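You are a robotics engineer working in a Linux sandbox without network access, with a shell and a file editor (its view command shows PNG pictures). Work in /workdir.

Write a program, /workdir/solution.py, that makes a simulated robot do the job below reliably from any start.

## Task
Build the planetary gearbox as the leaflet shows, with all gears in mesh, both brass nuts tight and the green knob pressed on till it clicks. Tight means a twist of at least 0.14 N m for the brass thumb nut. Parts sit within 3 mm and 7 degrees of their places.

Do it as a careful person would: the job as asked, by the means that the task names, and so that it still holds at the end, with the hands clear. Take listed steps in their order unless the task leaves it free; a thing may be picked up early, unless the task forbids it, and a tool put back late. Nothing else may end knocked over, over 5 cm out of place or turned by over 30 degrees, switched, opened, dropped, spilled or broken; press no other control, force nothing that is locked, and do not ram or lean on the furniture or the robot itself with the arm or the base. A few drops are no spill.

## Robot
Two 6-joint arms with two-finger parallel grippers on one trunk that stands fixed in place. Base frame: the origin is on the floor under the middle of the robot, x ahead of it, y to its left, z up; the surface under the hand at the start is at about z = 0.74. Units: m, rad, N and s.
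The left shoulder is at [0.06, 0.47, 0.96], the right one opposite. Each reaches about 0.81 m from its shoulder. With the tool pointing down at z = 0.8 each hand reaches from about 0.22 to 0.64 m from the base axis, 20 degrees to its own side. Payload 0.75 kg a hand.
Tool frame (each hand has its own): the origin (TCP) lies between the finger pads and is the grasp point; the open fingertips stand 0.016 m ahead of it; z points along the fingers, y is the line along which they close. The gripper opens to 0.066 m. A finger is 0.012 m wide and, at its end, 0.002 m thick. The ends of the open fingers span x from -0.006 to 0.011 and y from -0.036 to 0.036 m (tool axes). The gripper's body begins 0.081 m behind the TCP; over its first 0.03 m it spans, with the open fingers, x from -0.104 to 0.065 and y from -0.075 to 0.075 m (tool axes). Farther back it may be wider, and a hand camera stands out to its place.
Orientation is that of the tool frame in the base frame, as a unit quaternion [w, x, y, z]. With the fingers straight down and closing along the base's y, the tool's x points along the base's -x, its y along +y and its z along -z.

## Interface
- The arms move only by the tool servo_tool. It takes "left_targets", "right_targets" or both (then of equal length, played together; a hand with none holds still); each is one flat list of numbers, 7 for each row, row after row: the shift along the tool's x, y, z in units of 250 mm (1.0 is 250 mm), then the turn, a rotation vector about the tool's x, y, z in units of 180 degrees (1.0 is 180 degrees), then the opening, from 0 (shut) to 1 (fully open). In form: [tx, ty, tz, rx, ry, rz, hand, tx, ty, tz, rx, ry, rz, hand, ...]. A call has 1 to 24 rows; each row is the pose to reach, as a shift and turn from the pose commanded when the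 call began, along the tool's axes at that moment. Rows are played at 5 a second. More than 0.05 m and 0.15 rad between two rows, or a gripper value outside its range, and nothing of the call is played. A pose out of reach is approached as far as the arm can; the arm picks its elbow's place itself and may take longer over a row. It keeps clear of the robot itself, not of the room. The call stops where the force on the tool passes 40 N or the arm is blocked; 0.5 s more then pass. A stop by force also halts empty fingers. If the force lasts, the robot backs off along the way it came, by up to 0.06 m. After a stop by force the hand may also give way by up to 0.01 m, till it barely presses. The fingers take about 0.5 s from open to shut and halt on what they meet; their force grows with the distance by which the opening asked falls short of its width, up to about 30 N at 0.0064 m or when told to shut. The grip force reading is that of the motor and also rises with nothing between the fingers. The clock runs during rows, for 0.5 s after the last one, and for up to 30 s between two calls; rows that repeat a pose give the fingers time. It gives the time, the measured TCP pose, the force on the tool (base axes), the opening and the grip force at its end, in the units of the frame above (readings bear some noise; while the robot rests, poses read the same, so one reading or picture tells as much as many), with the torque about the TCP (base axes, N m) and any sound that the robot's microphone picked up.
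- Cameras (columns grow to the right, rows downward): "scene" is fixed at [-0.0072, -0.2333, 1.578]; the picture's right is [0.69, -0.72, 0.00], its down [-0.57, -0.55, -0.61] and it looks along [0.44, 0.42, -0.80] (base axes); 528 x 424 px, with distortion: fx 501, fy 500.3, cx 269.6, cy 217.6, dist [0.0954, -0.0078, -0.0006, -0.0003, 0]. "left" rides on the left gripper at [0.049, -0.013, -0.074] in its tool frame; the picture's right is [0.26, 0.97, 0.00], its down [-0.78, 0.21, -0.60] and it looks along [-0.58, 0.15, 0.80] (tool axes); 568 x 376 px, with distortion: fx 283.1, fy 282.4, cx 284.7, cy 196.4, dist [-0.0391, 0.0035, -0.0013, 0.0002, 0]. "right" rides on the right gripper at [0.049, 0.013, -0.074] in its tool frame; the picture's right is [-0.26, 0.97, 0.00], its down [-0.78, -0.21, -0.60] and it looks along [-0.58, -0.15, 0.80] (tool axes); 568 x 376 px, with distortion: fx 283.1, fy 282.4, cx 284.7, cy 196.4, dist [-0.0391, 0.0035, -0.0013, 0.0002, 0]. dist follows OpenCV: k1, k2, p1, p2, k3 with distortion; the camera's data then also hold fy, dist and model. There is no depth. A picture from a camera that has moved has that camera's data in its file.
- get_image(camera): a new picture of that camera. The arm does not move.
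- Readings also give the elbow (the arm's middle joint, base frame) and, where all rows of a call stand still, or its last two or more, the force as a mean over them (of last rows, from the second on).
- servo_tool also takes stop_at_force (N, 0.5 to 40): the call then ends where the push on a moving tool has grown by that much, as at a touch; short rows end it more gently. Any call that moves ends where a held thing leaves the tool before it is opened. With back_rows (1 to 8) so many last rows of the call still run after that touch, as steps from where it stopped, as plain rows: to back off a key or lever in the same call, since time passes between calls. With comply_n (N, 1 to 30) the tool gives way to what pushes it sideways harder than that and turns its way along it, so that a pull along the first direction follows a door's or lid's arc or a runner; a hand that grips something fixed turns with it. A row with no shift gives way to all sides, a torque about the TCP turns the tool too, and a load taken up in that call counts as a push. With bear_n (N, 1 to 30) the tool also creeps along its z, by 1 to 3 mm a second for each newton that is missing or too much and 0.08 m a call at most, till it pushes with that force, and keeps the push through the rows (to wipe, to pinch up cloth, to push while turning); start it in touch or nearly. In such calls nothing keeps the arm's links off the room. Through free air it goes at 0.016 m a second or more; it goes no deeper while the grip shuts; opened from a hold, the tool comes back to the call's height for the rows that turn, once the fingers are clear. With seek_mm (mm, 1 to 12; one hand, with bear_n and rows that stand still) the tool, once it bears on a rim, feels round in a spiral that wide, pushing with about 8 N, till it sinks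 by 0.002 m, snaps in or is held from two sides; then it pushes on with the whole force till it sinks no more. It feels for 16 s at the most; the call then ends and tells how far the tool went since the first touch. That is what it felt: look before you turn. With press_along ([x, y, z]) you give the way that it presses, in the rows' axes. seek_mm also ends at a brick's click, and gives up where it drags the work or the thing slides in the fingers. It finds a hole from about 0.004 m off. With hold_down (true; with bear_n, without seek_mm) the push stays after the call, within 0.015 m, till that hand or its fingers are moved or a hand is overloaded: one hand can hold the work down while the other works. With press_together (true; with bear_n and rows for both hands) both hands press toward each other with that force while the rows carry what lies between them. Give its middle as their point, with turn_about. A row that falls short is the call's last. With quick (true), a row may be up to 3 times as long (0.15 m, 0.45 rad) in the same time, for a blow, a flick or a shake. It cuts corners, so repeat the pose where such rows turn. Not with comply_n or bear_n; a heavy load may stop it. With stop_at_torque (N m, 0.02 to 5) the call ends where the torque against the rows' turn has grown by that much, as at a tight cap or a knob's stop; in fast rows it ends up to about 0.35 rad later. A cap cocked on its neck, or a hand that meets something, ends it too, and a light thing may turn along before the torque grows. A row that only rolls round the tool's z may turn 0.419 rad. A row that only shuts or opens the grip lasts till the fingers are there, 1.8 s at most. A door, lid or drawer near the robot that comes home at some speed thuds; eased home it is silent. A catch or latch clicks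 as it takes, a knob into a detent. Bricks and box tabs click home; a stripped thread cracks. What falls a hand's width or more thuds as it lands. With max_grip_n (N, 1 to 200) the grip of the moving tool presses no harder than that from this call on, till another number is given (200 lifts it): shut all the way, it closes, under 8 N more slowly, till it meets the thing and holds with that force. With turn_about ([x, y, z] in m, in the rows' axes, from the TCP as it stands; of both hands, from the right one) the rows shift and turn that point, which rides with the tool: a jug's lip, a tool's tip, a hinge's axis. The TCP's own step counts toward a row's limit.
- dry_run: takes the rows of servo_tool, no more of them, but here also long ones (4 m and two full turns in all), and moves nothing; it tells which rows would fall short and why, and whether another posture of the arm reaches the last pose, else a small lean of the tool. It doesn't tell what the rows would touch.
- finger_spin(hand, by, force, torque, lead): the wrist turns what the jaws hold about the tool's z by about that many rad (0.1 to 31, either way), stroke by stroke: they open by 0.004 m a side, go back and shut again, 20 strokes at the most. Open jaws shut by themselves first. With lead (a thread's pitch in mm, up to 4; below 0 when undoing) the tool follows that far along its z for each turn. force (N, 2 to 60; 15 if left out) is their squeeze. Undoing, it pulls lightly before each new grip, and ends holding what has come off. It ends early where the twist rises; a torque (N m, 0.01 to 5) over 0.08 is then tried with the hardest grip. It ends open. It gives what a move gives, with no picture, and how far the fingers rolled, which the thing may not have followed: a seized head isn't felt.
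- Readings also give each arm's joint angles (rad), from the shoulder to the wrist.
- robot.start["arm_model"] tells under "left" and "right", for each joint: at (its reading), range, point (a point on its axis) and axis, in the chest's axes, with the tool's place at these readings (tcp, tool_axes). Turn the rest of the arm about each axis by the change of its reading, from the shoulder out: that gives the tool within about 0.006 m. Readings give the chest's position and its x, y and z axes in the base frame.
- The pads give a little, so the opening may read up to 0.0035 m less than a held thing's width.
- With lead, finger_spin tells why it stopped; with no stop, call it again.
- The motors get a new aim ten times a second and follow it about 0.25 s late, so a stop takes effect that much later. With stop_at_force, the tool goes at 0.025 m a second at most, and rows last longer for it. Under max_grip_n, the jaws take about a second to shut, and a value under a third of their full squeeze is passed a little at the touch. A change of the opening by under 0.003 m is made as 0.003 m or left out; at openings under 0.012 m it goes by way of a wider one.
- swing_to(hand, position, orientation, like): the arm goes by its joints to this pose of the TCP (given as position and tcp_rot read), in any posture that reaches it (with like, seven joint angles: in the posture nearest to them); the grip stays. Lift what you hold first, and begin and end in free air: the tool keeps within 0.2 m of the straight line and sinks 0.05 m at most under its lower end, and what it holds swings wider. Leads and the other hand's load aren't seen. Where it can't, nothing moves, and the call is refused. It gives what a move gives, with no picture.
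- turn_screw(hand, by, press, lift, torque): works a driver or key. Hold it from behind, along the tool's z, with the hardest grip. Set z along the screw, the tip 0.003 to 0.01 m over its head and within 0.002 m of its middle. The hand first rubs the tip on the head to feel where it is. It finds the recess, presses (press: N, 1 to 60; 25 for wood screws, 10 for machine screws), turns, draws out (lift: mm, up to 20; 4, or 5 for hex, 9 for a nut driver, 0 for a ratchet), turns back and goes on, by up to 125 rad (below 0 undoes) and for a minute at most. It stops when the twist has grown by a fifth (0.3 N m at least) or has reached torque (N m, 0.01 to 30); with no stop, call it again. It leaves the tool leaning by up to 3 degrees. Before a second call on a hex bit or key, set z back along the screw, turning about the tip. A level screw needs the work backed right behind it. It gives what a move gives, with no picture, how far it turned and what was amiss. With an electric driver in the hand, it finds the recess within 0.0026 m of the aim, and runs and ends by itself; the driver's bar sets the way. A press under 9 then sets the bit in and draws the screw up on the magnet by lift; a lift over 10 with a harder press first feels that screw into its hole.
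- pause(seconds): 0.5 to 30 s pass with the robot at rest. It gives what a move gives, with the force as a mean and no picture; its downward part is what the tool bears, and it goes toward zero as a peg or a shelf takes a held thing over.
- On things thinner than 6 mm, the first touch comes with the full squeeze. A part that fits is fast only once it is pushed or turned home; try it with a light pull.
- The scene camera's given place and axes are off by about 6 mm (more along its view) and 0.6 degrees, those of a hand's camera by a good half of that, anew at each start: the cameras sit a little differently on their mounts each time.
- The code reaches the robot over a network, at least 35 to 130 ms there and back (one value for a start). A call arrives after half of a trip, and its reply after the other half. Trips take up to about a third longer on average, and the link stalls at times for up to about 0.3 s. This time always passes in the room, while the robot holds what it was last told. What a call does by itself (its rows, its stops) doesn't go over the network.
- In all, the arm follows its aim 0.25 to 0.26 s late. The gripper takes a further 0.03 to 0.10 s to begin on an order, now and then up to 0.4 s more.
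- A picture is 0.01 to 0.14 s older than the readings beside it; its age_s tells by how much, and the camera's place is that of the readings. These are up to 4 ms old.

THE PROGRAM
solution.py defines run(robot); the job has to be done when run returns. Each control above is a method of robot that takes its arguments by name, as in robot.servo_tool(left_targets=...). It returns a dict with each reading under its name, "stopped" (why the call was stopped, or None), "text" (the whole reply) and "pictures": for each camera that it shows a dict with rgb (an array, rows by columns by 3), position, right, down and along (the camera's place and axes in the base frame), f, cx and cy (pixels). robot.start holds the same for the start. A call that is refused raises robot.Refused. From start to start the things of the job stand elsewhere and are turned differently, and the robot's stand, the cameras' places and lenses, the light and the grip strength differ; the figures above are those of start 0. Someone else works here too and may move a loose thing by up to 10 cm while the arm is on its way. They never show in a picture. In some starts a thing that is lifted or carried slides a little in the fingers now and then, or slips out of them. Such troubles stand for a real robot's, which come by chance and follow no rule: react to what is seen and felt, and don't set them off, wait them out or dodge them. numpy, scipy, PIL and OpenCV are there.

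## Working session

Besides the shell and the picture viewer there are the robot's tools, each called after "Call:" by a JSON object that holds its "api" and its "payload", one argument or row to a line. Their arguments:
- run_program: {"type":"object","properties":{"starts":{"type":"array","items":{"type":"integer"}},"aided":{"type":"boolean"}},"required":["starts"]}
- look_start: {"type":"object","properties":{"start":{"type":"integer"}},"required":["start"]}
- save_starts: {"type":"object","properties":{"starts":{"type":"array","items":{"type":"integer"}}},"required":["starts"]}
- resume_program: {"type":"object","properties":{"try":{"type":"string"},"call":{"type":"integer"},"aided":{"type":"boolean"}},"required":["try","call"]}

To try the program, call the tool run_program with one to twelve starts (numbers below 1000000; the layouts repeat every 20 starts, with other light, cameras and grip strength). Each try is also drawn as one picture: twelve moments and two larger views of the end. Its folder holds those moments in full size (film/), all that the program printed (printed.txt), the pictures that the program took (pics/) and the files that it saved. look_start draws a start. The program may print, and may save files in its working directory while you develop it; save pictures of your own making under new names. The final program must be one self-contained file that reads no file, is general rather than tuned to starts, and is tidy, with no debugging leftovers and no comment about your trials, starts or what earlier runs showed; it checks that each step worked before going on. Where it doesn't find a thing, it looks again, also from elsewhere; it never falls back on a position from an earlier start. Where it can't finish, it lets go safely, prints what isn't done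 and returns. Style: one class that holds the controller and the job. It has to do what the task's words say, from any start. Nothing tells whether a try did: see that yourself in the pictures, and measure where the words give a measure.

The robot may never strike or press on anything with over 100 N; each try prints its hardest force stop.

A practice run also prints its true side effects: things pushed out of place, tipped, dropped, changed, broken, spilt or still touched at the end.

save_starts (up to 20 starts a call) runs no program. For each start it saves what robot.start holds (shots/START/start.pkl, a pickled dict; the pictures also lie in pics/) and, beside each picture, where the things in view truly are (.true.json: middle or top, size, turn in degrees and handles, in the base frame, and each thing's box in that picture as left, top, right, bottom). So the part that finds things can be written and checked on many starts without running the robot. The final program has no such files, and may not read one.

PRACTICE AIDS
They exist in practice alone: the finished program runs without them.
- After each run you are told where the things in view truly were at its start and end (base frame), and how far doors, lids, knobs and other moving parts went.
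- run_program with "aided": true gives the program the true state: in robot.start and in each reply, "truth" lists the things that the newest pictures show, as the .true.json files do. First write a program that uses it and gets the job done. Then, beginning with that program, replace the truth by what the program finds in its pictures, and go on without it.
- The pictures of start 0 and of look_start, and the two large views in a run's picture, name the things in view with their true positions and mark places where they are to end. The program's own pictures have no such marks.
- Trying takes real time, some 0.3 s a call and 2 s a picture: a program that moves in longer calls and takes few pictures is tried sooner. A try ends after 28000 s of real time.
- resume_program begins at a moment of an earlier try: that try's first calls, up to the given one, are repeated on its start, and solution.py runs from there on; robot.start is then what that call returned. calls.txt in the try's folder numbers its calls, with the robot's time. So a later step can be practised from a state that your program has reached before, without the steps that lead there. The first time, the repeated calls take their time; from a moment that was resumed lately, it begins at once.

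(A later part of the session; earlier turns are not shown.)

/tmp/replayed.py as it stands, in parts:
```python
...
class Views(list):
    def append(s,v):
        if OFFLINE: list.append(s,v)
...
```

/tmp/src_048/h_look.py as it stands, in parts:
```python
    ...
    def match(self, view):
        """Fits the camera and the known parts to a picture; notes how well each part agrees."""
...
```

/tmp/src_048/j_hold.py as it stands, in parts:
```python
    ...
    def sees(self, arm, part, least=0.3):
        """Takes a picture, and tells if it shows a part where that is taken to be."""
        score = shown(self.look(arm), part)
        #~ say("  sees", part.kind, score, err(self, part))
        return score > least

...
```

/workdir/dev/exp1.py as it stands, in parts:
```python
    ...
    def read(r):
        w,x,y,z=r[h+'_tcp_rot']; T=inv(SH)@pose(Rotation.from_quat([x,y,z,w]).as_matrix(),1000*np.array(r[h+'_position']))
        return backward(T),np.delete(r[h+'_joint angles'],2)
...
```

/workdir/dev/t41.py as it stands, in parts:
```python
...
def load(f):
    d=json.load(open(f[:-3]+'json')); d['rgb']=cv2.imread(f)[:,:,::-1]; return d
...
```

```bash
cd /workdir; sed -n 425,500p runs/048_start201/said.txt | grep -v "reach" | cut -c1-130 | awk 'NR<14 || NR>30'; cat dev/pic.py; python dev/pic.py 048_start201 672 676 681 822 | tail -2
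```

```text
[604] == axle right 40.00 1.36 True [ 1.6   0.14 15.08]
[606]   sees axle 0.70 err [-0.1 -0.9  0. ] true [-109.   31.   12.] tilt 0/0
[608]   sees axle 0.68 err [-0.4 -0.9  0. ] true [-109.   31.   12.] tilt 0/0
[612]   sees axle 0.73 err [-0.4 -0.7  0. ] true [-109.   31.   12.] tilt 0/0
[612]   at [ 0.04  1.42  0.03 -0.75 -0.07  0.94]
[613]   shut 8.60 10 [-0.78  0.94  0.1  -0.71 -0.31  0.48]
[615]   sees axle 0.60 err [-0.3  1.2  0. ] true [-110.   29.   36.] tilt 1/0
[615]   grip 8.60 [-0.76  1.64  0.1  -0.6  -0.34 -1.17]
[615]   place 1.28 True [26.24 14.58 17.71] 39.89
[615] SNAP held axle
[619]   sees axle 0.60 err [-1.9  0.2  0.2] true [28. 14. 53.] tilt 2/1
[621]   sees axle 0.66 err [-2.3  0.8  0.8] true [29. 15. 44.] tilt 3/3
[621]    in [-0.2  -1.71] 16.61 -0.01 tilt 2.60 F -0.02 0
[639]    in [ 0.58 -1.32] 7.38 -0.03 tilt 6.68 F 3.39 3
[641]   sees axle 0.58 err [-2.3  1.6 -0.6] true [28. 14. 44.] tilt 0/11
[641]    in [ 1.1  -1.95] 15.26 -0.00 tilt 0.46 F 0.13 0
[643]   sees axle 0.66 err [-2.3  1.1 -0.5] true [28. 14. 40.] tilt 1/11
[643]    in [ 1.21 -1.52] 11.35 -0.00 tilt 0.68 F 0.27 0
[645]   sees axle 0.65 err [-2.3  0.9 -0.6] true [28. 13. 36.] tilt 0/11
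[645]    in [ 1.15 -0.26] 7.20 -0.00 tilt 0.61 F -1.39 0
[647]   sees axle 0.66 err [-2.4  1.2 -0.8] true [29. 14. 36.] tilt 1/11
[647]    in [ 0.17 -1.63] 7.01 -0.00 tilt 0.61 F 0.17 0
[649]   sees axle 0.67 err [-2.3  1.  -0.1] true [29. 14. 35.] tilt 1/12
[649]    in [ 0.2  -1.34] 6.72 -0.00 tilt 0.72 F 0.50 0
[651]   sees axle 0.66 err [-2.1  1.  -0.3] true [29. 14. 35.] tilt 1/12
[651]    in [ 0.14 -1.15] 6.51 -0.00 tilt 0.77 F 1.23 0
[653]   sees axle 0.67 err [-2.3  1.  -0.4] true [29. 14. 35.] tilt 1/12
[653]    in [ 0.5 -1.2] 6.41 -0.00 tilt 0.87 F 2.17 1
[655]   sees axle 0.67 err [-2.3  1.2 -0.5] true [29. 14. 35.] tilt 1/12
[655]    in [ 0.65 -1.3 ] 6.34 -0.00 tilt 1.10 F 2.40 2
[657]   sees axle 0.61 err [-2.1  1.6 -0.6] true [29. 14. 35.] tilt 1/12
[657]    in [ 0.5  -1.66] 6.25 -0.00 tilt 1.12 F 3.41 3
[659]   sees axle 0.63 err [-2.9  1.1 -0.7] true [31. 11. 45.] tilt 0/13
[659]    in [-0.95  1.76] 16.10 0.00 tilt 0.25 F -0.07 0
[661]   sees axle 0.56 err [-2.   1.6 -0.3] true [29. 11. 41.] tilt 0/13
[661]    in [0.23 1.22] 12.53 -0.00 tilt 0.26 F -0.59 0
[663]   sees axle 0.66 err [-2.6  1.7 -0.5] true [30.  9. 36.] tilt 0/13
[663]    in [-0.03  3.22] 7.29 0.00 tilt 0.29 F -0.29 0
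[665]   sees axle 0.62 err [-2.7  1.1 -0.7] true [31. 11. 36.] tilt 0/13
[665]    in [-1.06  2.  ] 7.12 -0.00 tilt 0.26 F 0.42 0
[667]   sees axle 0.53 err [-2.4  1.1 -0.8] true [31. 12. 36.] tilt 1/13
[667]    in [-1.44  1.02] 6.99 -0.00 tilt 0.73 F 2.26 1
[669]   sees axle 0.62 err [-1.9  1.7 -1.1] true [31. 12. 36.] tilt 1/13
[669]    in [-1.93  0.37] 6.72 -0.00 tilt 1.14 F 1.04 0
[671]   sees axle 0.57 err [-2.3  1.9 -1.1] true [31. 12. 36.] tilt 1/13
[671]    in [-1.53  0.14] 6.67 -0.00 tilt 1.19 F 1.34 0
[673]   sees axle 0.63 err [-2.3  1.3 -1.2] true [30. 12. 36.] tilt 1/12
[673]    in [-0.52  0.29] 6.58 -0.01 tilt 1.05 F 2.08 1
[675]   sees axle 0.60 err [-1.9  1.7 -1.3] true [30. 12. 36.] tilt 1/12
[675]    in [-0.85 -0.13] 6.49 -0.01 tilt 1.06 F 3.34 2
[677]   sees axle 0.61 err [-2.4  1.7 -1.4] true [30. 12. 36.] tilt 1/12
[677]    in [-0.3  -0.25] 6.33 -0.01 tilt 1.11 F 3.37 3
[677] SNAP in axle
[681]   sees axle 0.22 err [ 29.8 -10.2  22.4] true [-2. 24. 11.] tilt 3/90
[681]   left 0.80 5.21 2.82 err [ 29.8 -10.2  22.4] true [-2. 24. 11.] tilt 3/90
[681] SNAP axle
"""pic.py RUN CALL,CALL [cols] [x0,y0,x1,y1]: the pictures taken at or after these calls of the tape"""
import sys,glob,os,cv2,numpy as np,pickle
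sys.path.insert(0,'/workdir/dev')
from plot import grid
d=glob.glob(f'/workdir/runs/{sys.argv[1]}*')[0]; F=sorted(glob.glob(d+'/pics/*.png'),key=lambda f:int(os.path.basename(f).split('_')[0]))
C=[int(l.split()[0]) for l in open(d+'/calls.txt') if 'get_image' in l]; F=F[len(F)-len(C):]
off=0
if os.path.exists(d+'/tape.pkl'):
    T=pickle.load(open(d+'/tape.pkl','rb'))
    if T.get('snap'): off=int(open(d+'/calls.txt').read().strip().split('\n')[-1].split()[0])-len(T['log'])
I=[]
for c in sys.argv[2].split(','):
    k=next(k for k,n in enumerate(C) if n>=int(c)+off); im=cv2.imread(F[k])
    if len(sys.argv)>4: x0,y0,x1,y1=map(int,sys.argv[4].split(',')); im=cv2.resize(im[y0:y1,x0:x1],None,fx=2,fy=2,interpolation=cv2.INTER_CUBIC)
    cv2.putText(im,str(C[k]-off),(4,14),0,.5,(0,255,255)); I.append(im)
grid(I,int(sys.argv[3]) if len(sys.argv)>3 else 2,'/workdir/v/a.png')Traceback (most recent call last):
  File "/workdir/dev/pic.py", line 14, in <module>
    if len(sys.argv)>4: x0,y0,x1,y1=map(int,sys.argv[4].split(',')); im=cv2.resize(im[y0:y1,x0:x1],None,fx=2,fy=2,interpolation=cv2.INTER_CUBIC)
                        ^^^^^^^^^^^
ValueError: not enough values to unpack (expected 4, got 1)
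```

```bash
cd /workdir; sed -n 438,456p runs/048_start201/said.txt | grep " in " | cut -c1-100; python dev/pic.py 048_start201 621,639,677,681,541,430 3 140,60,440,300
```

```text
[621]    in [-0.2  -1.71] 16.61 -0.01 tilt 2.60 F -0.02 0
[623]    in [-0.24 -0.61] 14.74 -0.02 tilt 4.01 F -0.23 0
[625]    in [0.93 0.04] 8.34 -0.02 tilt 5.06 F -0.29 0
[627]    in [-0.09 -0.25] 8.16 -0.02 tilt 5.20 F 1.08 0
[629]    in [-0.09 -1.34] 8.10 -0.03 tilt 5.77 F 0.02 0
[631]    in [-0.43 -1.42] 7.98 -0.03 tilt 6.11 F 0.38 0
[633]    in [-0.4  -1.43] 7.78 -0.03 tilt 6.29 F 0.94 0
[635]    in [-0.58 -1.85] 7.67 -0.03 tilt 6.75 F 2.48 1
[637]    in [-0.2  -1.64] 7.34 -0.03 tilt 6.89 F 2.70 2
```

View /workdir/v/a.png

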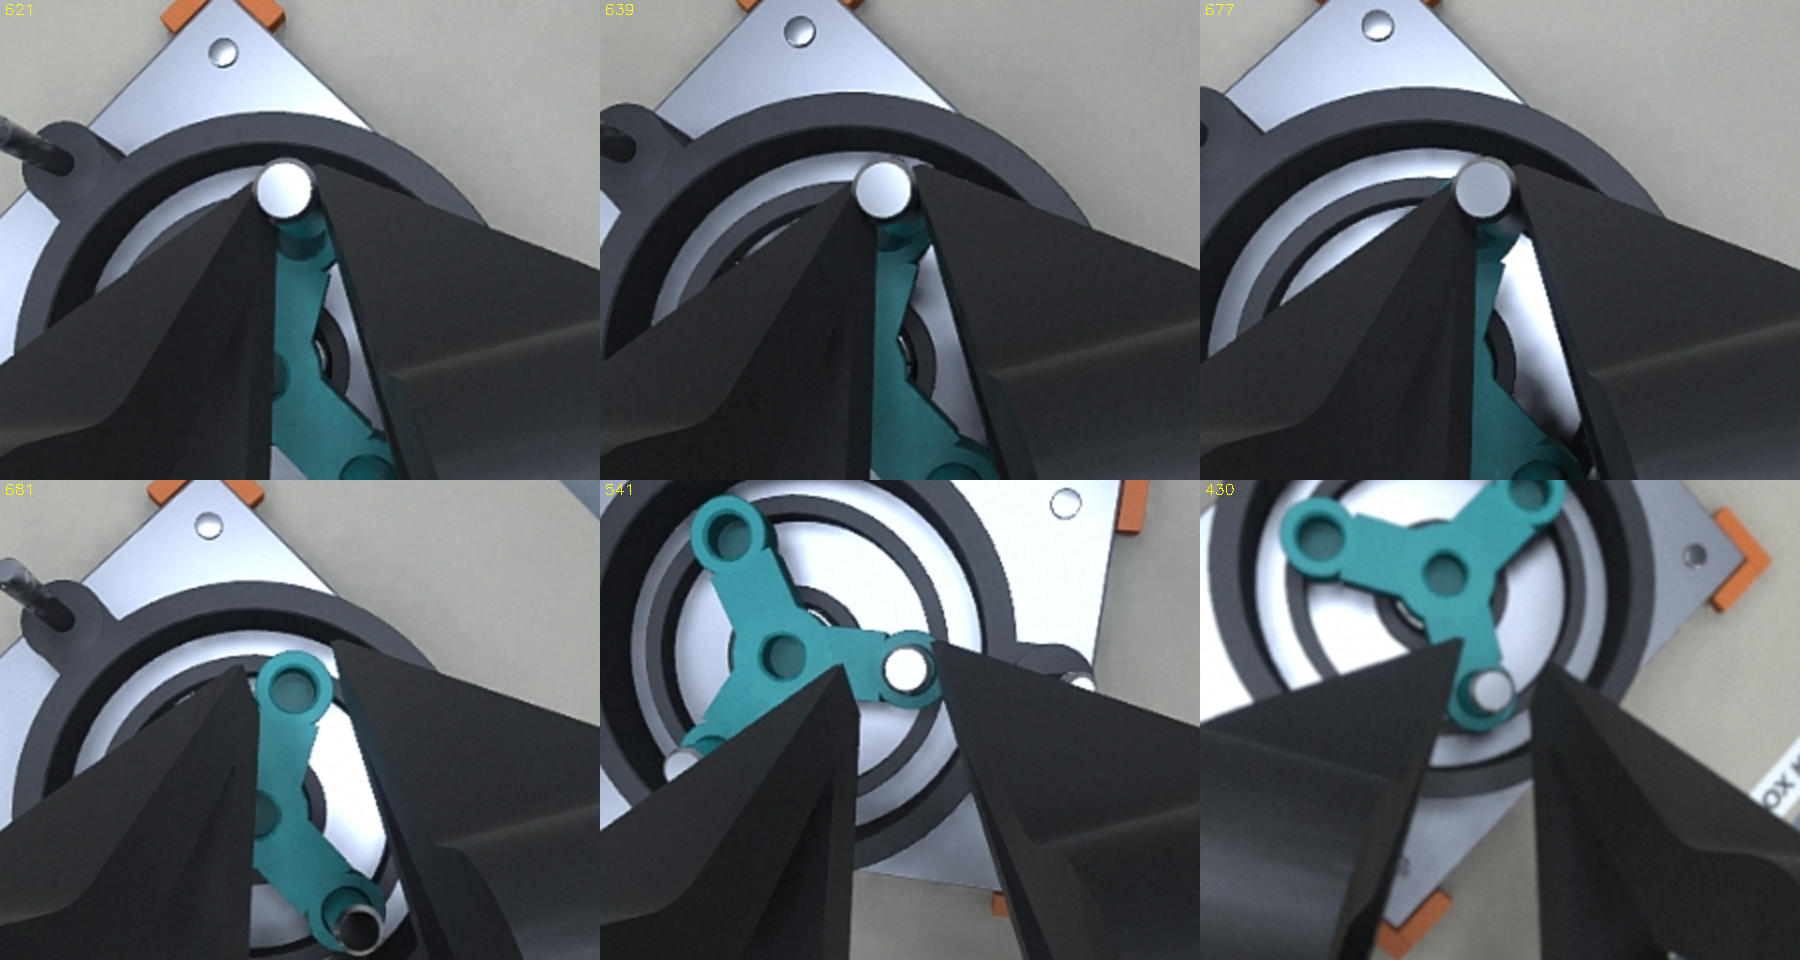

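```bash
cd /workdir; cat > dev/t43.py <<'E'
import glob,re,numpy as np,collections,sys
S=collections.defaultdict(list); rows=[]
for f in sorted(glob.glob('runs/0*/said.txt')):
    if int(f[5:8])<int(sys.argv[1]) or f[5:8] in('040','043','044','047'): continue
    L=open(f).read().split('\n')
    for i,l in enumerate(L):
        m=re.match(r'\[(\d+)\] SNAP in (\w+)',l)
        if m:
            j=next((j for j in range(i,min(i+40,len(L))) if re.match(r'\[\d+\]   left',L[j])),None)
            if j and 'sees' in L[j-1]: S[m.group(2)].append(float(L[j-1].split()[3]))
        m=re.match(r'\[(\d+)\] SNAP held axle',l)
        if m:
            j=next(j for j in range(i,len(L)) if 'SNAP in' in L[j] or 'TROUBLE' in L[j] or j==len(L)-1)
            ins=[x for x in L[i:j] if '    in [' in x]; sees=[x for x in L[i:j] if 'sees' in x]
            if not ins: continue
            H=[float(re.search(r'\] (\S+) ',x[x.index(' in ['):]).group(1)) for x in ins]
            tries=1+sum(b>a+3 for a,b in zip(H,H[1:])); 
            def E(x):
                m=re.search(r'err \[(.*?)\].*tilt (\d+)/(\d+)',x); return (np.hypot(*np.array(m.group(1).split(),float)[:2]),float(m.group(1).split()[2]),int(m.group(2)),int(m.group(3))) if m else (0,0,0,0)
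            place=[x for x in L[i-3:i] if 'place' in x]
            rows.append((tries,f[5:-9],L[i].split()[0],place[-1].split()[-1] if place else '',H[-1],E(sees[1]),E(sees[-1]),'TROUBLE' in L[j]))
for k,v in S.items(): print(k,len(v),np.round(np.percentile(v,[0,3,10,25,50]),2))
print(collections.Counter(r[0] for r in rows)); print('last height',np.percentile([r[4] for r in rows],[50,75,90,95,100]))
for r in rows:
    if r[0]>1 or r[4]>2.5 or r[5][0]>1.5: print(r[0],r[1],r[2],'lean',r[3],'h',r[4],'first e%.1f z%.1f t%d/%d'%r[5],'last e%.1f z%.1f t%d/%d'%r[6],r[7] or '')
for lo,hi in((-60,-20),(-20,10),(10,25),(25,33),(33,60)):
    R=[r for r in rows if r[3] and lo<=float(r[3])<hi]; print(lo,hi,len(R),'err',np.round(np.mean([r[5][0] for r in R]),2) if R else '','retries',sum(r[0]>1 for r in R))
E
python dev/t43.py 36; python - <<'E'
import pickle
T=pickle.load(open('runs/048_start201/tape.pkl','rb'))
for c in (611,614,618,620,622,624,626,638):
    for t in T['log'][c][2].get('truth') or []:
        if 'axle' in t['name'] and t['centre'][2]>.7805 or c==611 and 'axle' in t['name']: print(c+1,{k:v for k,v in t.items() if k in('centre','tilt','yaw','axes','up')},list(t) if c==611 else '')
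E
```

```text
bearing 40 [0.61 0.72 0.74 0.75 0.77]
carrier 40 [0.45 0.49 0.52 0.57 0.6 ]
axle 120 [0.22 0.4  0.45 0.48 0.55]
planet 118 [0.28 0.38 0.43 0.47 0.52]
ring 45 [0.42 0.48 0.54 0.57 0.59]
sun 38 [0.35 0.35 0.43 0.47 0.53]
cover 37 [0.57 0.57 0.59 0.61 0.64]
nut 74 [0.37 0.47 0.57 0.64 0.69]
knob 36 [0.5  0.57 0.61 0.64 0.66]
Counter({1: 115, 2: 3, 5: 1, 7: 1, 3: 1})
last height [-0.11  0.21  0.5   0.57  6.33]
1 036_start101 [336] lean 40.29 h -0.41 first e1.6 z0.3 t1/1 last e1.1 z-0.2 t1/2 
1 036_start114 [208] lean 14.57 h -0.6 first e1.7 z0.1 t1/1 last e1.0 z-0.3 t3/2 
1 036_start114 [324] lean 6.20 h -0.57 first e2.3 z-1.6 t1/13 last e2.5 z-1.2 t1/14 
2 039_start116 [290] lean 15.03 h -0.03 first e0.6 z-0.6 t0/179 last e0.5 z-0.1 t2/179 
5 039_start117 [196] lean 15.21 h -0.04 first e1.1 z0.8 t1/1 last e0.5 z0.0 t0/5 
2 039_start117 [303] lean 15.39 h -0.88 first e1.4 z0.1 t0/2 last e0.9 z-0.6 t0/0 
1 039_start125 [245] lean 20.50 h 0.1 first e1.6 z0.7 t1/1 last e1.0 z0.5 t2/1 
1 039_start128 [165] lean 15.19 h -0.86 first e1.6 z-0.5 t1/0 last e1.5 z-0.9 t2/0 
7 039_start128 [204] lean 15.18 h 1.99 first e2.3 z0.4 t1/4 last e1.8 z-0.7 t1/11 
1 042_start151 [273] lean 14.97 h -0.91 first e1.8 z-0.4 t1/0 last e1.8 z-1.0 t5/0 
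1 042_start164 [227] lean 19.31 h -0.17 first e2.2 z-0.1 t1/3 last e2.1 z0.0 t2/4 
1 048_start15 [577] lean 15.16 h -0.28 first e1.8 z0.1 t2/2 last e1.4 z-0.1 t2/3 
3 048_start201 [615] lean 39.89 h 6.33 first e2.4 z0.8 t3/3 last e2.9 z-1.4 t1/12 
2 048_start207 [208] lean 14.78 h 1.0 first e0.8 z0.2 t1/2 last e1.0 z0.5 t1/5 
-60 -20 0 err  retries 0
-20 10 1 err 2.34 retries 0
10 25 101 err 0.78 retries 5
25 33 12 err 0.48 retries 0
33 60 7 err 1.0 retries 1
612 {'centre': [0.554, -0.016, 0.78], 'yaw': 19.0, 'tilt': 0} ['name', 'centre', 'size', 'yaw', 'tilt', 'foot_top_z']
612 {'centre': [0.58, -0.061, 0.78], 'yaw': 91.0, 'tilt': 0} ['name', 'centre', 'size', 'yaw', 'tilt', 'foot_top_z']
612 {'centre': [0.471, 0.001, 0.764], 'yaw': -14.0, 'tilt': 0} ['name', 'centre', 'size', 'yaw', 'tilt', 'foot_top_z']
615 {'centre': [0.47, -0.001, 0.788], 'yaw': -14.0, 'tilt': 0} 
619 {'centre': [0.608, -0.016, 0.805], 'yaw': 37.0, 'tilt': 1} 
621 {'centre': [0.609, -0.015, 0.796], 'yaw': 37.0, 'tilt': 3} 
623 {'centre': [0.609, -0.016, 0.794], 'yaw': 37.0, 'tilt': 4} 
625 {'centre': [0.608, -0.017, 0.788], 'yaw': 37.0, 'tilt': 3} 
627 {'centre': [0.609, -0.017, 0.788], 'yaw': 37.0, 'tilt': 4} 
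639 {'centre': [0.555, -0.015, 0.781], 'yaw': 17.0, 'tilt': 1} 
639 {'centre': [0.61, -0.017, 0.787], 'yaw': 37.0, 'tilt': 4} 
```

```bash
cd /workdir; cat > dev/t44.py <<'E'
import glob,re,numpy as np,collections,sys
R=collections.defaultdict(list)
for f in sorted(glob.glob('runs/0*/said.txt')):
    if int(f[5:8])<int(sys.argv[1]) or f[5:8] in('040','043','044','047'): continue
    L=open(f).read().split('\n')
    for i,l in enumerate(L):
        m=re.match(r'\[(\d+)\] SNAP held (\w+)',l)
        if m:
            j=next(j for j in range(i,len(L)) if 'SNAP in' in L[j] or 'TROUBLE' in L[j] or j==len(L)-1)
            ins=[x for x in L[i:j] if '    in [' in x]
            if not ins: continue
            H=[float(re.search(r'\] (\S+) ',x[x.index(' in ['):]).group(1)) for x in ins]
            k=next((k for k in range(j,len(L)) if re.match(r'\[\d+\] SNAP (trouble|%s)$'%m.group(2),L[k])),j)
            R[m.group(2)].append((1+sum(b>a+3 for a,b in zip(H,H[1:])),H[-1],len(H),f[5:-9],m.group(1),'FAIL' if 'TROUBLE' in L[j] else 'later' if 'trouble' in L[k] else ''))
lim=dict(bearing=3.5,carrier=2,axle=2,planet=2.5,ring=2.5,sun=1.5,cover=3.5,nut=8.1,knob=6.5)
for k,v in R.items():
    print(k,len(v),dict(collections.Counter(r[0] for r in v)),'steps',np.percentile([r[2] for r in v],[50,90,100]))
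    for r in v:
        if r[1]>lim[k] or r[5] or r[0]>2: print('    ',r)
E
python dev/t44.py 39; sed -n 54,179p runs/048_start201/said.txt | grep " in \[\|sees" | awk 'NR>5 && NR<48' | cut -c1-95 | paste - - | cut -c1-170
```

```text
bearing 34 {1: 32, 2: 1, 3: 1} steps [ 9.  11.7 55. ]
     (1, 3.61, 24, '042_start152', '75', 'FAIL')
     (3, 3.81, 55, '048_start201', '127', 'FAIL')
carrier 32 {1: 32} steps [ 9. 11. 22.]
axle 96 {1: 90, 2: 3, 5: 1, 7: 1, 3: 1} steps [ 8. 10. 52.]
     (5, -0.04, 42, '039_start117', '196', '')
     (7, 1.99, 52, '039_start128', '204', '')
     (3, 6.33, 29, '048_start201', '615', '')
planet 97 {1: 96, 2: 1} steps [11. 13. 23.]
ring 35 {1: 34, 2: 1} steps [19.  24.2 34. ]
     (2, 10.38, 34, '048_start201', '1046', 'later')
     (1, 9.93, 27, '048_start201', '1235', 'later')
     (1, 9.3, 34, '048_start201', '1405', 'later')
     (1, 11.76, 23, '048_start201', '1578', 'later')
sun 31 {1: 31} steps [10. 12. 14.]
cover 31 {1: 31} steps [14. 16. 17.]
     (1, 38.61, 6, '041_start146', '686', 'FAIL')
nut 60 {1: 58, 2: 2} steps [ 8. 12. 33.]
     (2, 8.57, 33, '048_start207', '1155', '')
knob 30 {1: 30} steps [11.  14.1 18. ]
[134]   sees bearing 0.68 err [-0.4 -0.1 -0.5] true [ 1.  1. 25.] tilt 0/2	[134]    in [-0.53 -0.8 ] 14.56 0.00 tilt 0.38 F 0.23 0
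[136]   sees bearing 0.48 err [-0.3  0.2  0.4] true [ 0.  0. 21.] tilt 0/2	[136]    in [ 0.43 -0.12] 11.47 -0.00 tilt 0.18 F -0.44 0
[138]   sees bearing 0.57 err [0.  0.3 0.1] true [ 0.  0. 19.] tilt 0/2	[138]    in [ 0.1  -0.29] 9.12 -0.00 tilt 0.51 F -1.39 0
[140]   sees bearing 0.51 err [-0.6 -0.1  0.3] true [ 0.  0. 16.] tilt 1/2	[140]    in [0.62 0.08] 6.30 -0.00 tilt 0.92 F -1.64 0
[142]   sees bearing 0.56 err [-0.4  0.   0.3] true [ 0. -1. 14.] tilt 2/2	[142]    in [0.55 0.95] 4.33 -0.00 tilt 1.90 F 1.29 0
[144]   sees bearing 0.51 err [-0.3 -0.5 -0.1] true [ 1.  1. 14.] tilt 2/2	[144]    in [-0.56 -0.49] 3.94 -0.00 tilt 2.04 F 1.21 0
[146]   sees bearing 0.52 err [-0.6 -0.5 -0.3] true [ 1.  1. 14.] tilt 3/3	[146]    in [-0.15 -0.52] 3.79 -0.00 tilt 2.87 F 2.71 1
[148]   sees bearing 0.55 err [-0.7 -0.5  0.6] true [ 1.  1. 13.] tilt 4/3	[148]    in [-0.03 -0.45] 3.65 -0.00 tilt 3.53 F 2.67 2
[150]   sees bearing 0.60 err [-0.7 -0.5  0.4] true [ 1.  1. 13.] tilt 4/5	[150]    in [ 0.03 -0.4 ] 3.46 -0.00 tilt 3.63 F 3.60 3
[152]   sees bearing 0.59 err [-0.5 -0.4  0.5] true [ 1.  1. 13.] tilt 4/5	[152]    in [-0.03 -0.44] 3.54 -0.00 tilt 3.50 F 3.96 4
[154]   sees bearing 0.59 err [-0.3 -0.4  0.6] true [ 1.  1. 13.] tilt 3/5	[154]    in [-0.09 -0.45] 3.64 -0.00 tilt 3.40 F 3.91 5
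[156]   sees bearing 0.59 err [-0.2 -0.4  0.8] true [ 1.  1. 13.] tilt 4/5	[156]    in [-0.07 -0.43] 3.85 -0.00 tilt 3.57 F 4.45 6
[158]   sees bearing 0.60 err [-0.3 -0.4  0.9] true [ 1.  1. 13.] tilt 4/5	[158]    in [ 0.1  -0.33] 3.95 -0.00 tilt 3.94 F 2.90 7
[160]   sees bearing 0.61 err [-0.2 -0.3  1. ] true [ 1.  1. 13.] tilt 4/5	[160]    in [ 0.02 -0.34] 4.01 -0.00 tilt 3.80 F 3.75 8
[162]   sees bearing 0.60 err [-0.2 -0.4  1. ] true [ 1.  1. 13.] tilt 4/5	[162]    in [-0.   -0.34] 4.05 -0.00 tilt 3.73 F 3.61 9
[164]   sees bearing 0.65 err [-0.1 -0.3  0.9] true [ 1.  1. 13.] tilt 3/6	[164]    in [-0.03 -0.32] 3.97 -0.00 tilt 3.43 F 3.51 10
[166]   sees bearing 0.62 err [-0.1 -0.3  1.1] true [ 1.  1. 13.] tilt 3/6	[166]    in [-0.07 -0.35] 4.15 -0.00 tilt 3.28 F 2.08 11
[168]   sees bearing 0.60 err [-0.1 -0.3  1.2] true [ 1.  1. 13.] tilt 4/6	[168]    in [ 0.03 -0.33] 4.21 -0.00 tilt 3.87 F 4.55 12
[170]   sees bearing 0.63 err [-0.3 -0.4  0.7] true [ 0.  1. 21.] tilt 1/9	[170]    in [ 0.96 -0.27] 11.77 -0.00 tilt 0.47 F -0.73 0
[172]   sees bearing 0.64 err [-0.5 -0.4  1.1] true [ 1.  1. 19.] tilt 1/9	[172]    in [ 0.16 -0.35] 10.19 0.00 tilt 0.60 F 0.62 0
[174]   sees bearing 0.64 err [-0.3 -0.8  0.6] true [ 0.  1. 16.] tilt 1/9	[174]    in [1.03 0.03] 6.68 0.00 tilt 0.87 F 0.81 0
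```

```bash
cd /workdir; ls; wc -l src/*.py; cat src/j_hold.py
```

```text
dev
pics
runs
shots
solution.py
src
start0
summ.py
summ.txt
v
    84 src/a_math.py
   115 src/b_shape.py
    69 src/c_kit.py
   281 src/d_see.py
    96 src/e_hand.py
    89 src/e_kin.py
    38 src/e_land.py
   197 src/e_search.py
    98 src/e_take.py
   188 src/f_core.py
   160 src/g_move.py
   162 src/h_look.py
   149 src/i_find.py
   107 src/i_plan.py
   243 src/j_hold.py
   121 src/j_nuts.py
   225 src/k_job.py
  2422 total

    # ------------------------------------------------------------ taking and placing

    def sees(self, arm, part, least=0.3):
        """Takes a picture, and tells if it shows a part where that is taken to be."""
        score = shown(self.look(arm), part)
        #~ say("  sees", part.kind, score, err(self, part))
        return score > least

    def track(self, arm):
        """Follows the held part by sight; where it has slid too far for that, fits it anew."""
        part, view = arm.held, self.look(arm)
        score = shown(view, part)
        #~ say("  sees", part.kind, score, err(self, part))
        if score < max(0.65 * part.score, 0.4 * (part.kind != "axle")):
            pinch, others = self.hand(arm) @ shift(z=-3), [body for body in self.scene() if body is not part]
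            swivel = 0.1 if part.kind == "axle" else 1
            guesses = [lifted(pinch, -drop) @ turn(y=angle * DEG * swivel) @ inv(pinch) @ part.pose
                       for drop in (0, -3, 4) for angle in (0, -9, 9, -20, 20, -35, 35)]
            sigma = np.repeat([2, 0.08 * swivel], 3)
            fits = [trial(part.kind, {**self.shapes, "streak": part.shape}, where, [view], others, sigma, (8, 4, 2.5))
                    for where in guesses]
            best, where = max(fits, key=lambda found: found[0])
            #~ say("  regain", score, part.score, best, fits[0][0], gap(part.pose, where) * [1, 1, 1, 57, 57, 57])
            if best > max(1.25 * score, 0.65 * part.score):
                self.put(part, where, sigma / 2)
                part.grip, part.shape, score = inv(self.hand(arm)) @ where, self.shapes[part.kind], best
        part.score += 0.2 * (score - part.score)

    def jostle(self, amount=1.0):
        """Allows for the play of the housing in its brackets and of the parts that turn in it."""
        self.loosen(self.housing, amount * np.array([0.25, 0.25, 0, 0, 0, 0.003]))
        for part in self.parts:
            if part.parent and part.kind in ("carrier", "planet", "sun"):
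                self.loosen(part, amount * np.array([0.05, 0.05, 0, 0, 0, 0.02 if part.kind == "carrier" else 0.05]))

    def may_slide(self, arm, amount=1.0):
        """Allows for a held part to slide up or down in the fingers and to swivel between them."""
        hand = self.hand(arm)
        if arm.held.kind == "axle":  # it mirrors its surroundings, so sight alone cannot tell how it leans
            amount *= 0.1
        self.loosen(arm.held, (0, 0, 0.25 * amount, 0, 0, 0), shift(*hand[:3, 3]))
        self.loosen(arm.held, amount * np.array([0.05, 0.04, 0.03, 0.003, 0.015, 0.003]), hand @ shift(z=-2))

    def shut(self, arm, **options):
        return self.set_opening(arm, 0, 2, **options)

    def reach_down(self, arm, target, low=1.2):
        """Brings the open hand down to the pose that target() gives, or till it touches."""
        for _ in range(4):
            self.hover(arm, backed(target(), 7), 4)
            for _ in range(10):
                way, goal = backing(target()), target()
                height = self.hand(arm)[2, 3] - goal[2, 3]
                sink = np.clip(0.8 * height - 0.2, 0, 3.0)
                off = goal[:3, 3] + way * (height - sink) / way[2] - self.hand(arm)[:3, 3]
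                #~ say("   reach", off[:2], height, self.pressure(arm))
                if self.pressure(arm) > 3 or height < 0.8 and np.hypot(*off[:2]) < 1.3:
                    break
                self.nudge(arm, np.r_[0.7 * off[:2], -sink])
            if height > -low:
                break
        return height

    def grasp(self, part, leg):
        """Shuts the fingers on a part with the planned grip."""
        arm, faint, self.intent = leg.arm, self.faint(part), part.pose @ leg.hand
        if not self.travel(arm, backed(self.intent, 32), min(WIDE, leg.width + PICK_PLAY + 1)):
            raise RuntimeError(f"the hand does not get to the {part.kind}")
        self.loosen(part, (0.5, 0.5, 0.02, 0, 0, 0.02), shift(*part.pose[:3, 3]))
        there = self.sees(arm, part, 0.22) or faint
        if there:
            self.glide(arm, backed(part.pose @ leg.hand, 16))
        if not there or not (self.sees(arm, part, 0.22) or faint):
            raise RuntimeError(f"the {part.kind} is not where it was")
        self.reach_down(arm, lambda: part.pose @ leg.hand)
        self.sees(arm, part)
        #~ say("  at", gap(part.pose @ leg.hand, self.hand(arm)) * [1, 1, 1, 57, 57, 57])
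        if np.linalg.norm(gap(part.pose @ leg.hand, self.hand(arm))[:3]) > 5.5:
            raise RuntimeError(f"the fingers do not get round the {part.kind}")
        self.shut(arm)
        #~ say("  shut", arm.opening, leg.width, gap(part.pose @ leg.hand, self.hand(arm)) * [1, 1, 1, 57, 57, 57])
        if not leg.width - 3.8 < arm.opening < leg.width + 1.5:
            if arm.opening < 2:
                self.misgrips.append((part.kind, carry(part.pose, part.shape.middle)))
            self.set_opening(arm, min(WIDE, leg.width + PICK_PLAY))
            raise RuntimeError(f"the fingers did not close on the {part.kind} as planned")
        self.attach(arm, part, leg.width)
        self.loosen(part, faint * np.array([0.7, 0.7, 2.5, 0, 0, 0]))
        self.loosen(part, (0.15, 1.5, 0.1, 0.03, 0.003, 0.05), self.hand(arm) @ shift(z=-2))
        self.learn(adjoint(inv(part.grip))[[1, 3]] @ self.own_slopes(part),
                   gap(np.eye(4), inv(leg.hand @ part.grip))[[1, 3]], (0.25, 0.015))

    def pick(self, part, leg):
        """Grips a part, lifts it and sees how it sits in the fingers."""
        self.grasp(part, leg)
        self.glide(leg.arm, backed(self.hand(leg.arm), 25), 5)
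        self.may_slide(leg.arm, 2)
        part.score *= 0.6
        self.track(leg.arm)
        #~ say("  grip", leg.arm.opening, gap(leg.hand, inv(part.grip)) * [1, 1, 1, 57, 57, 57])

    def release(self, arm):
        """Opens the fingers a little and draws them up and away."""
        self.drive(arm, [arm.q], free=False)
        self.set_opening(arm, min(WIDE, arm.held.width + PLACE_PLAY + 1.5), 2)
        part = self.detach(arm)
        self.glide(arm, backed(self.hand(arm), 30), 5)
        self.loosen(part, (1, 1, 2, 0.05, 0.05, 0.05))

    def bring(self, arm, place, height):
        """Carries the held part to a height above a place."""
        self.intent = place @ inv(arm.held.grip)
        if not self.travel(arm, lifted(self.intent, height)):
            raise RuntimeError(f"the hand does not get the {arm.held.kind} to its place")
        self.may_slide(arm, 3)
        self.track(arm)

    def set_down(self, arm, place):
        """Puts the held part on the board."""
        part = arm.held
        self.bring(arm, place, 20)
        self.reach_down(arm, lambda: place @ inv(part.grip))
        self.release(arm)
        self.rest(part)

    def put_aside(self, arm, shun=()):
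        """Sets the held part down on a clear spot of the board: as it rests best, or else as it hangs."""
        part = arm.held
        resting, hanging = resting_turns(part.kind), about(2, np.arange(0, 360, 30) * DEG) @ pose(part.pose[:3, :3])
        for turns, height in ((resting, 1), (resting, 5), (hanging, 1), (hanging, 12)):
            leg = self.plan(part, lifted(self.free_places(part, turns, shun), height), regrip=False)
            if leg:
                self.reframe(part, inv(leg.likeness))
                return self.set_down(arm, leg.place)
        raise RuntimeError(f"there is no room to put the {part.kind} down")

    def make_room(self, part, goals, most):
        """Moves away a loose part without which this one could reach a goal at less than this cost."""
        ways = []
        for other in self.parts:
            if other is not part and other.pose is not None and not other.parent:
                where, other.pose = other.pose, None
                leg, other.pose = self.plan(part, goals), where
                ways += [(leg, other)] if leg and leg.cost < most else []
        if ways:
            leg, other = min(ways, key=lambda way: way[0].cost)
            shun = (part.pose, leg.place)
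            self.find(other)
            move = self.plan(other, lifted(self.free_places(other, resting_turns(other.kind), shun), 1), regrip=False)
            if move:
                self.pick(other, move)
                self.put_aside(move.arm, shun)
                self.find(other)
                self.find(part)

    def fetch(self, part):
        """Gets a part into a hand, in a grip that suits its seat; returns that seat."""
        drop = FITS[part.kind].drop
        for _ in range(5):
            direct = not self.faint(part)  # a lying axle is stood up first, where it shows better
            if not part.arm:
                leg = self.plan(part, lifted(self.seats(part), drop), direct=direct)
                if not leg or leg.cost > 12:
                    self.make_room(part, lifted(self.seats(part), drop), leg.cost - 3 if leg else np.inf)
                    leg = self.plan(part, lifted(self.seats(part), drop), direct=direct)
                if not leg:
                    if part.score < 1.4 * PLAUSIBLE:
                        self.misgrips.append((part.kind, carry(part.pose, part.shape.middle)))
                    raise RuntimeError(f"no hand can take the {part.kind}")
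                #~ say("==", part.kind, leg.arm.name, lean(part.pose @ leg.hand), leg.cost, leg.final, leg.hand[:3, 3])
                self.pick(part, leg)
            leg = self.plan(part, lifted(self.seats(part), drop), direct=direct)
            if not leg:
                raise RuntimeError(f"the {part.kind} cannot be taken to its place in this grip")
            #~ say("  place", leg.cost, leg.final, leg.place[:3, 3], lean(leg.place @ leg.likeness @ inv(part.grip)))
            self.reframe(part, inv(leg.likeness))
            if leg.final:
                return lifted(leg.place, -drop)
            self.set_down(part.arm, leg.place)
            self.find(part)
        raise RuntimeError(f"found no good grip on the {part.kind}")

    def lower(self, arm, aside):
        """Lowers the held part by sight to this offset from its seat; tells if it got well in.

        A broad part is slid about on the rim. A slim one is not, as it would swivel in the fingers.
        """
        part, stuck = arm.held, 0
        fits, radius = FITS[part.kind], min(part.shape.hi[0], 13)
        for _ in range(40):
            pressure = self.pressure(arm)
            self.jostle(1 if gap(self.home(part), part.pose)[2] < fits.entry + 2 else 0.1)
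            self.may_slide(arm, 1 if pressure > 1 else 0.3)
            self.track(arm)
            goal = self.home(part)
            off = goal[:3, 3] - part.pose[:3, 3]
            off, height, spin = off[:2], -off[2], heading(goal @ inv(part.pose))
            rim = height + radius * max(0.0, tilt(inv(goal) @ part.pose) - 3 * DEG)
            stuck = stuck + 1 if pressure > 1.8 else 0
            #~ say("   in", off, height, spin * 57, "tilt", tilt(inv(goal) @ part.pose) * 57, "F", pressure, stuck)
            if height < 0.6 or stuck >= 3 and rim < min(fits.entry - 1.3, fits.drop + 0.5):
                return True
            if part.kind == "nut" and stuck >= 3 and np.hypot(*off) < 0.6 and rim < fits.entry + 0.3:
                return True
            slim = part.kind in ("axle", "sun") and height > fits.entry - 2.4
            if stuck > (2 if slim else 11):
                break
            if rim < fits.entry - 2.4:
                move = 0.6 * beyond(off, 1.2 - 0.2 * min(stuck, 5))
            elif stuck > 4:
                move = 0.9 * (off + 0.45 * np.sqrt(stuck - 4) * np.array([np.cos(1.9 * stuck), np.sin(1.9 * stuck)]))
            else:
                move = 0.9 * beyond(off + aside, 0.7) if stuck else 0.65 * (off + aside)
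            wait = fits.entry + 0.8 < height < fits.entry + 3.5 and np.hypot(*(off + aside)) > 1.0
            sink = 0 if wait or pressure > 3.5 + 0.3 * stuck * (rim < fits.entry - 2.4) else 1.2 if stuck else 2.5
            if self.nudge(arm, np.r_[move, -sink], 0.6 * spin, part.grip[:3, 3]):
                return False
        if part.kind == "nut":  # it may have caught its thread, and must not be pulled then
            return np.hypot(*off) < 2.5 and rim < fits.entry + 3
        return rim < fits.entry - 4 or rim < fits.entry - 0.7 and np.hypot(*off) < 0.5

    def insert(self, arm, seat):
        """Takes the held part to its seat; after each miss it lifts it and tries a little aside."""
        part, entry = arm.held, FITS[arm.held.kind].entry
        self.bring(arm, seat, entry + 16)
        for attempt in range(7 if part.kind == "axle" else 4):
            aside = np.sqrt(attempt) * np.array([np.cos(2.4 * attempt), np.sin(2.4 * attempt)])
            above = shift(*aside, entry + 7) @ self.home(part) @ inv(part.grip)
            if strain(self.joints(arm, above)) > 2.5:
                break
            self.hover(arm, above)
            if self.lower(arm, aside):
                return
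        raise RuntimeError(f"the {part.kind} does not go in")

    def take_in_place(self, part):
        """Grips a part where it sits, without lifting it; returns the arm."""
        leg = self.plan(part, part.pose[None], regrip=False)
        if not leg:
            raise RuntimeError(f"no hand can take the {part.kind}")
        self.grasp(part, leg)
        return leg.arm
```

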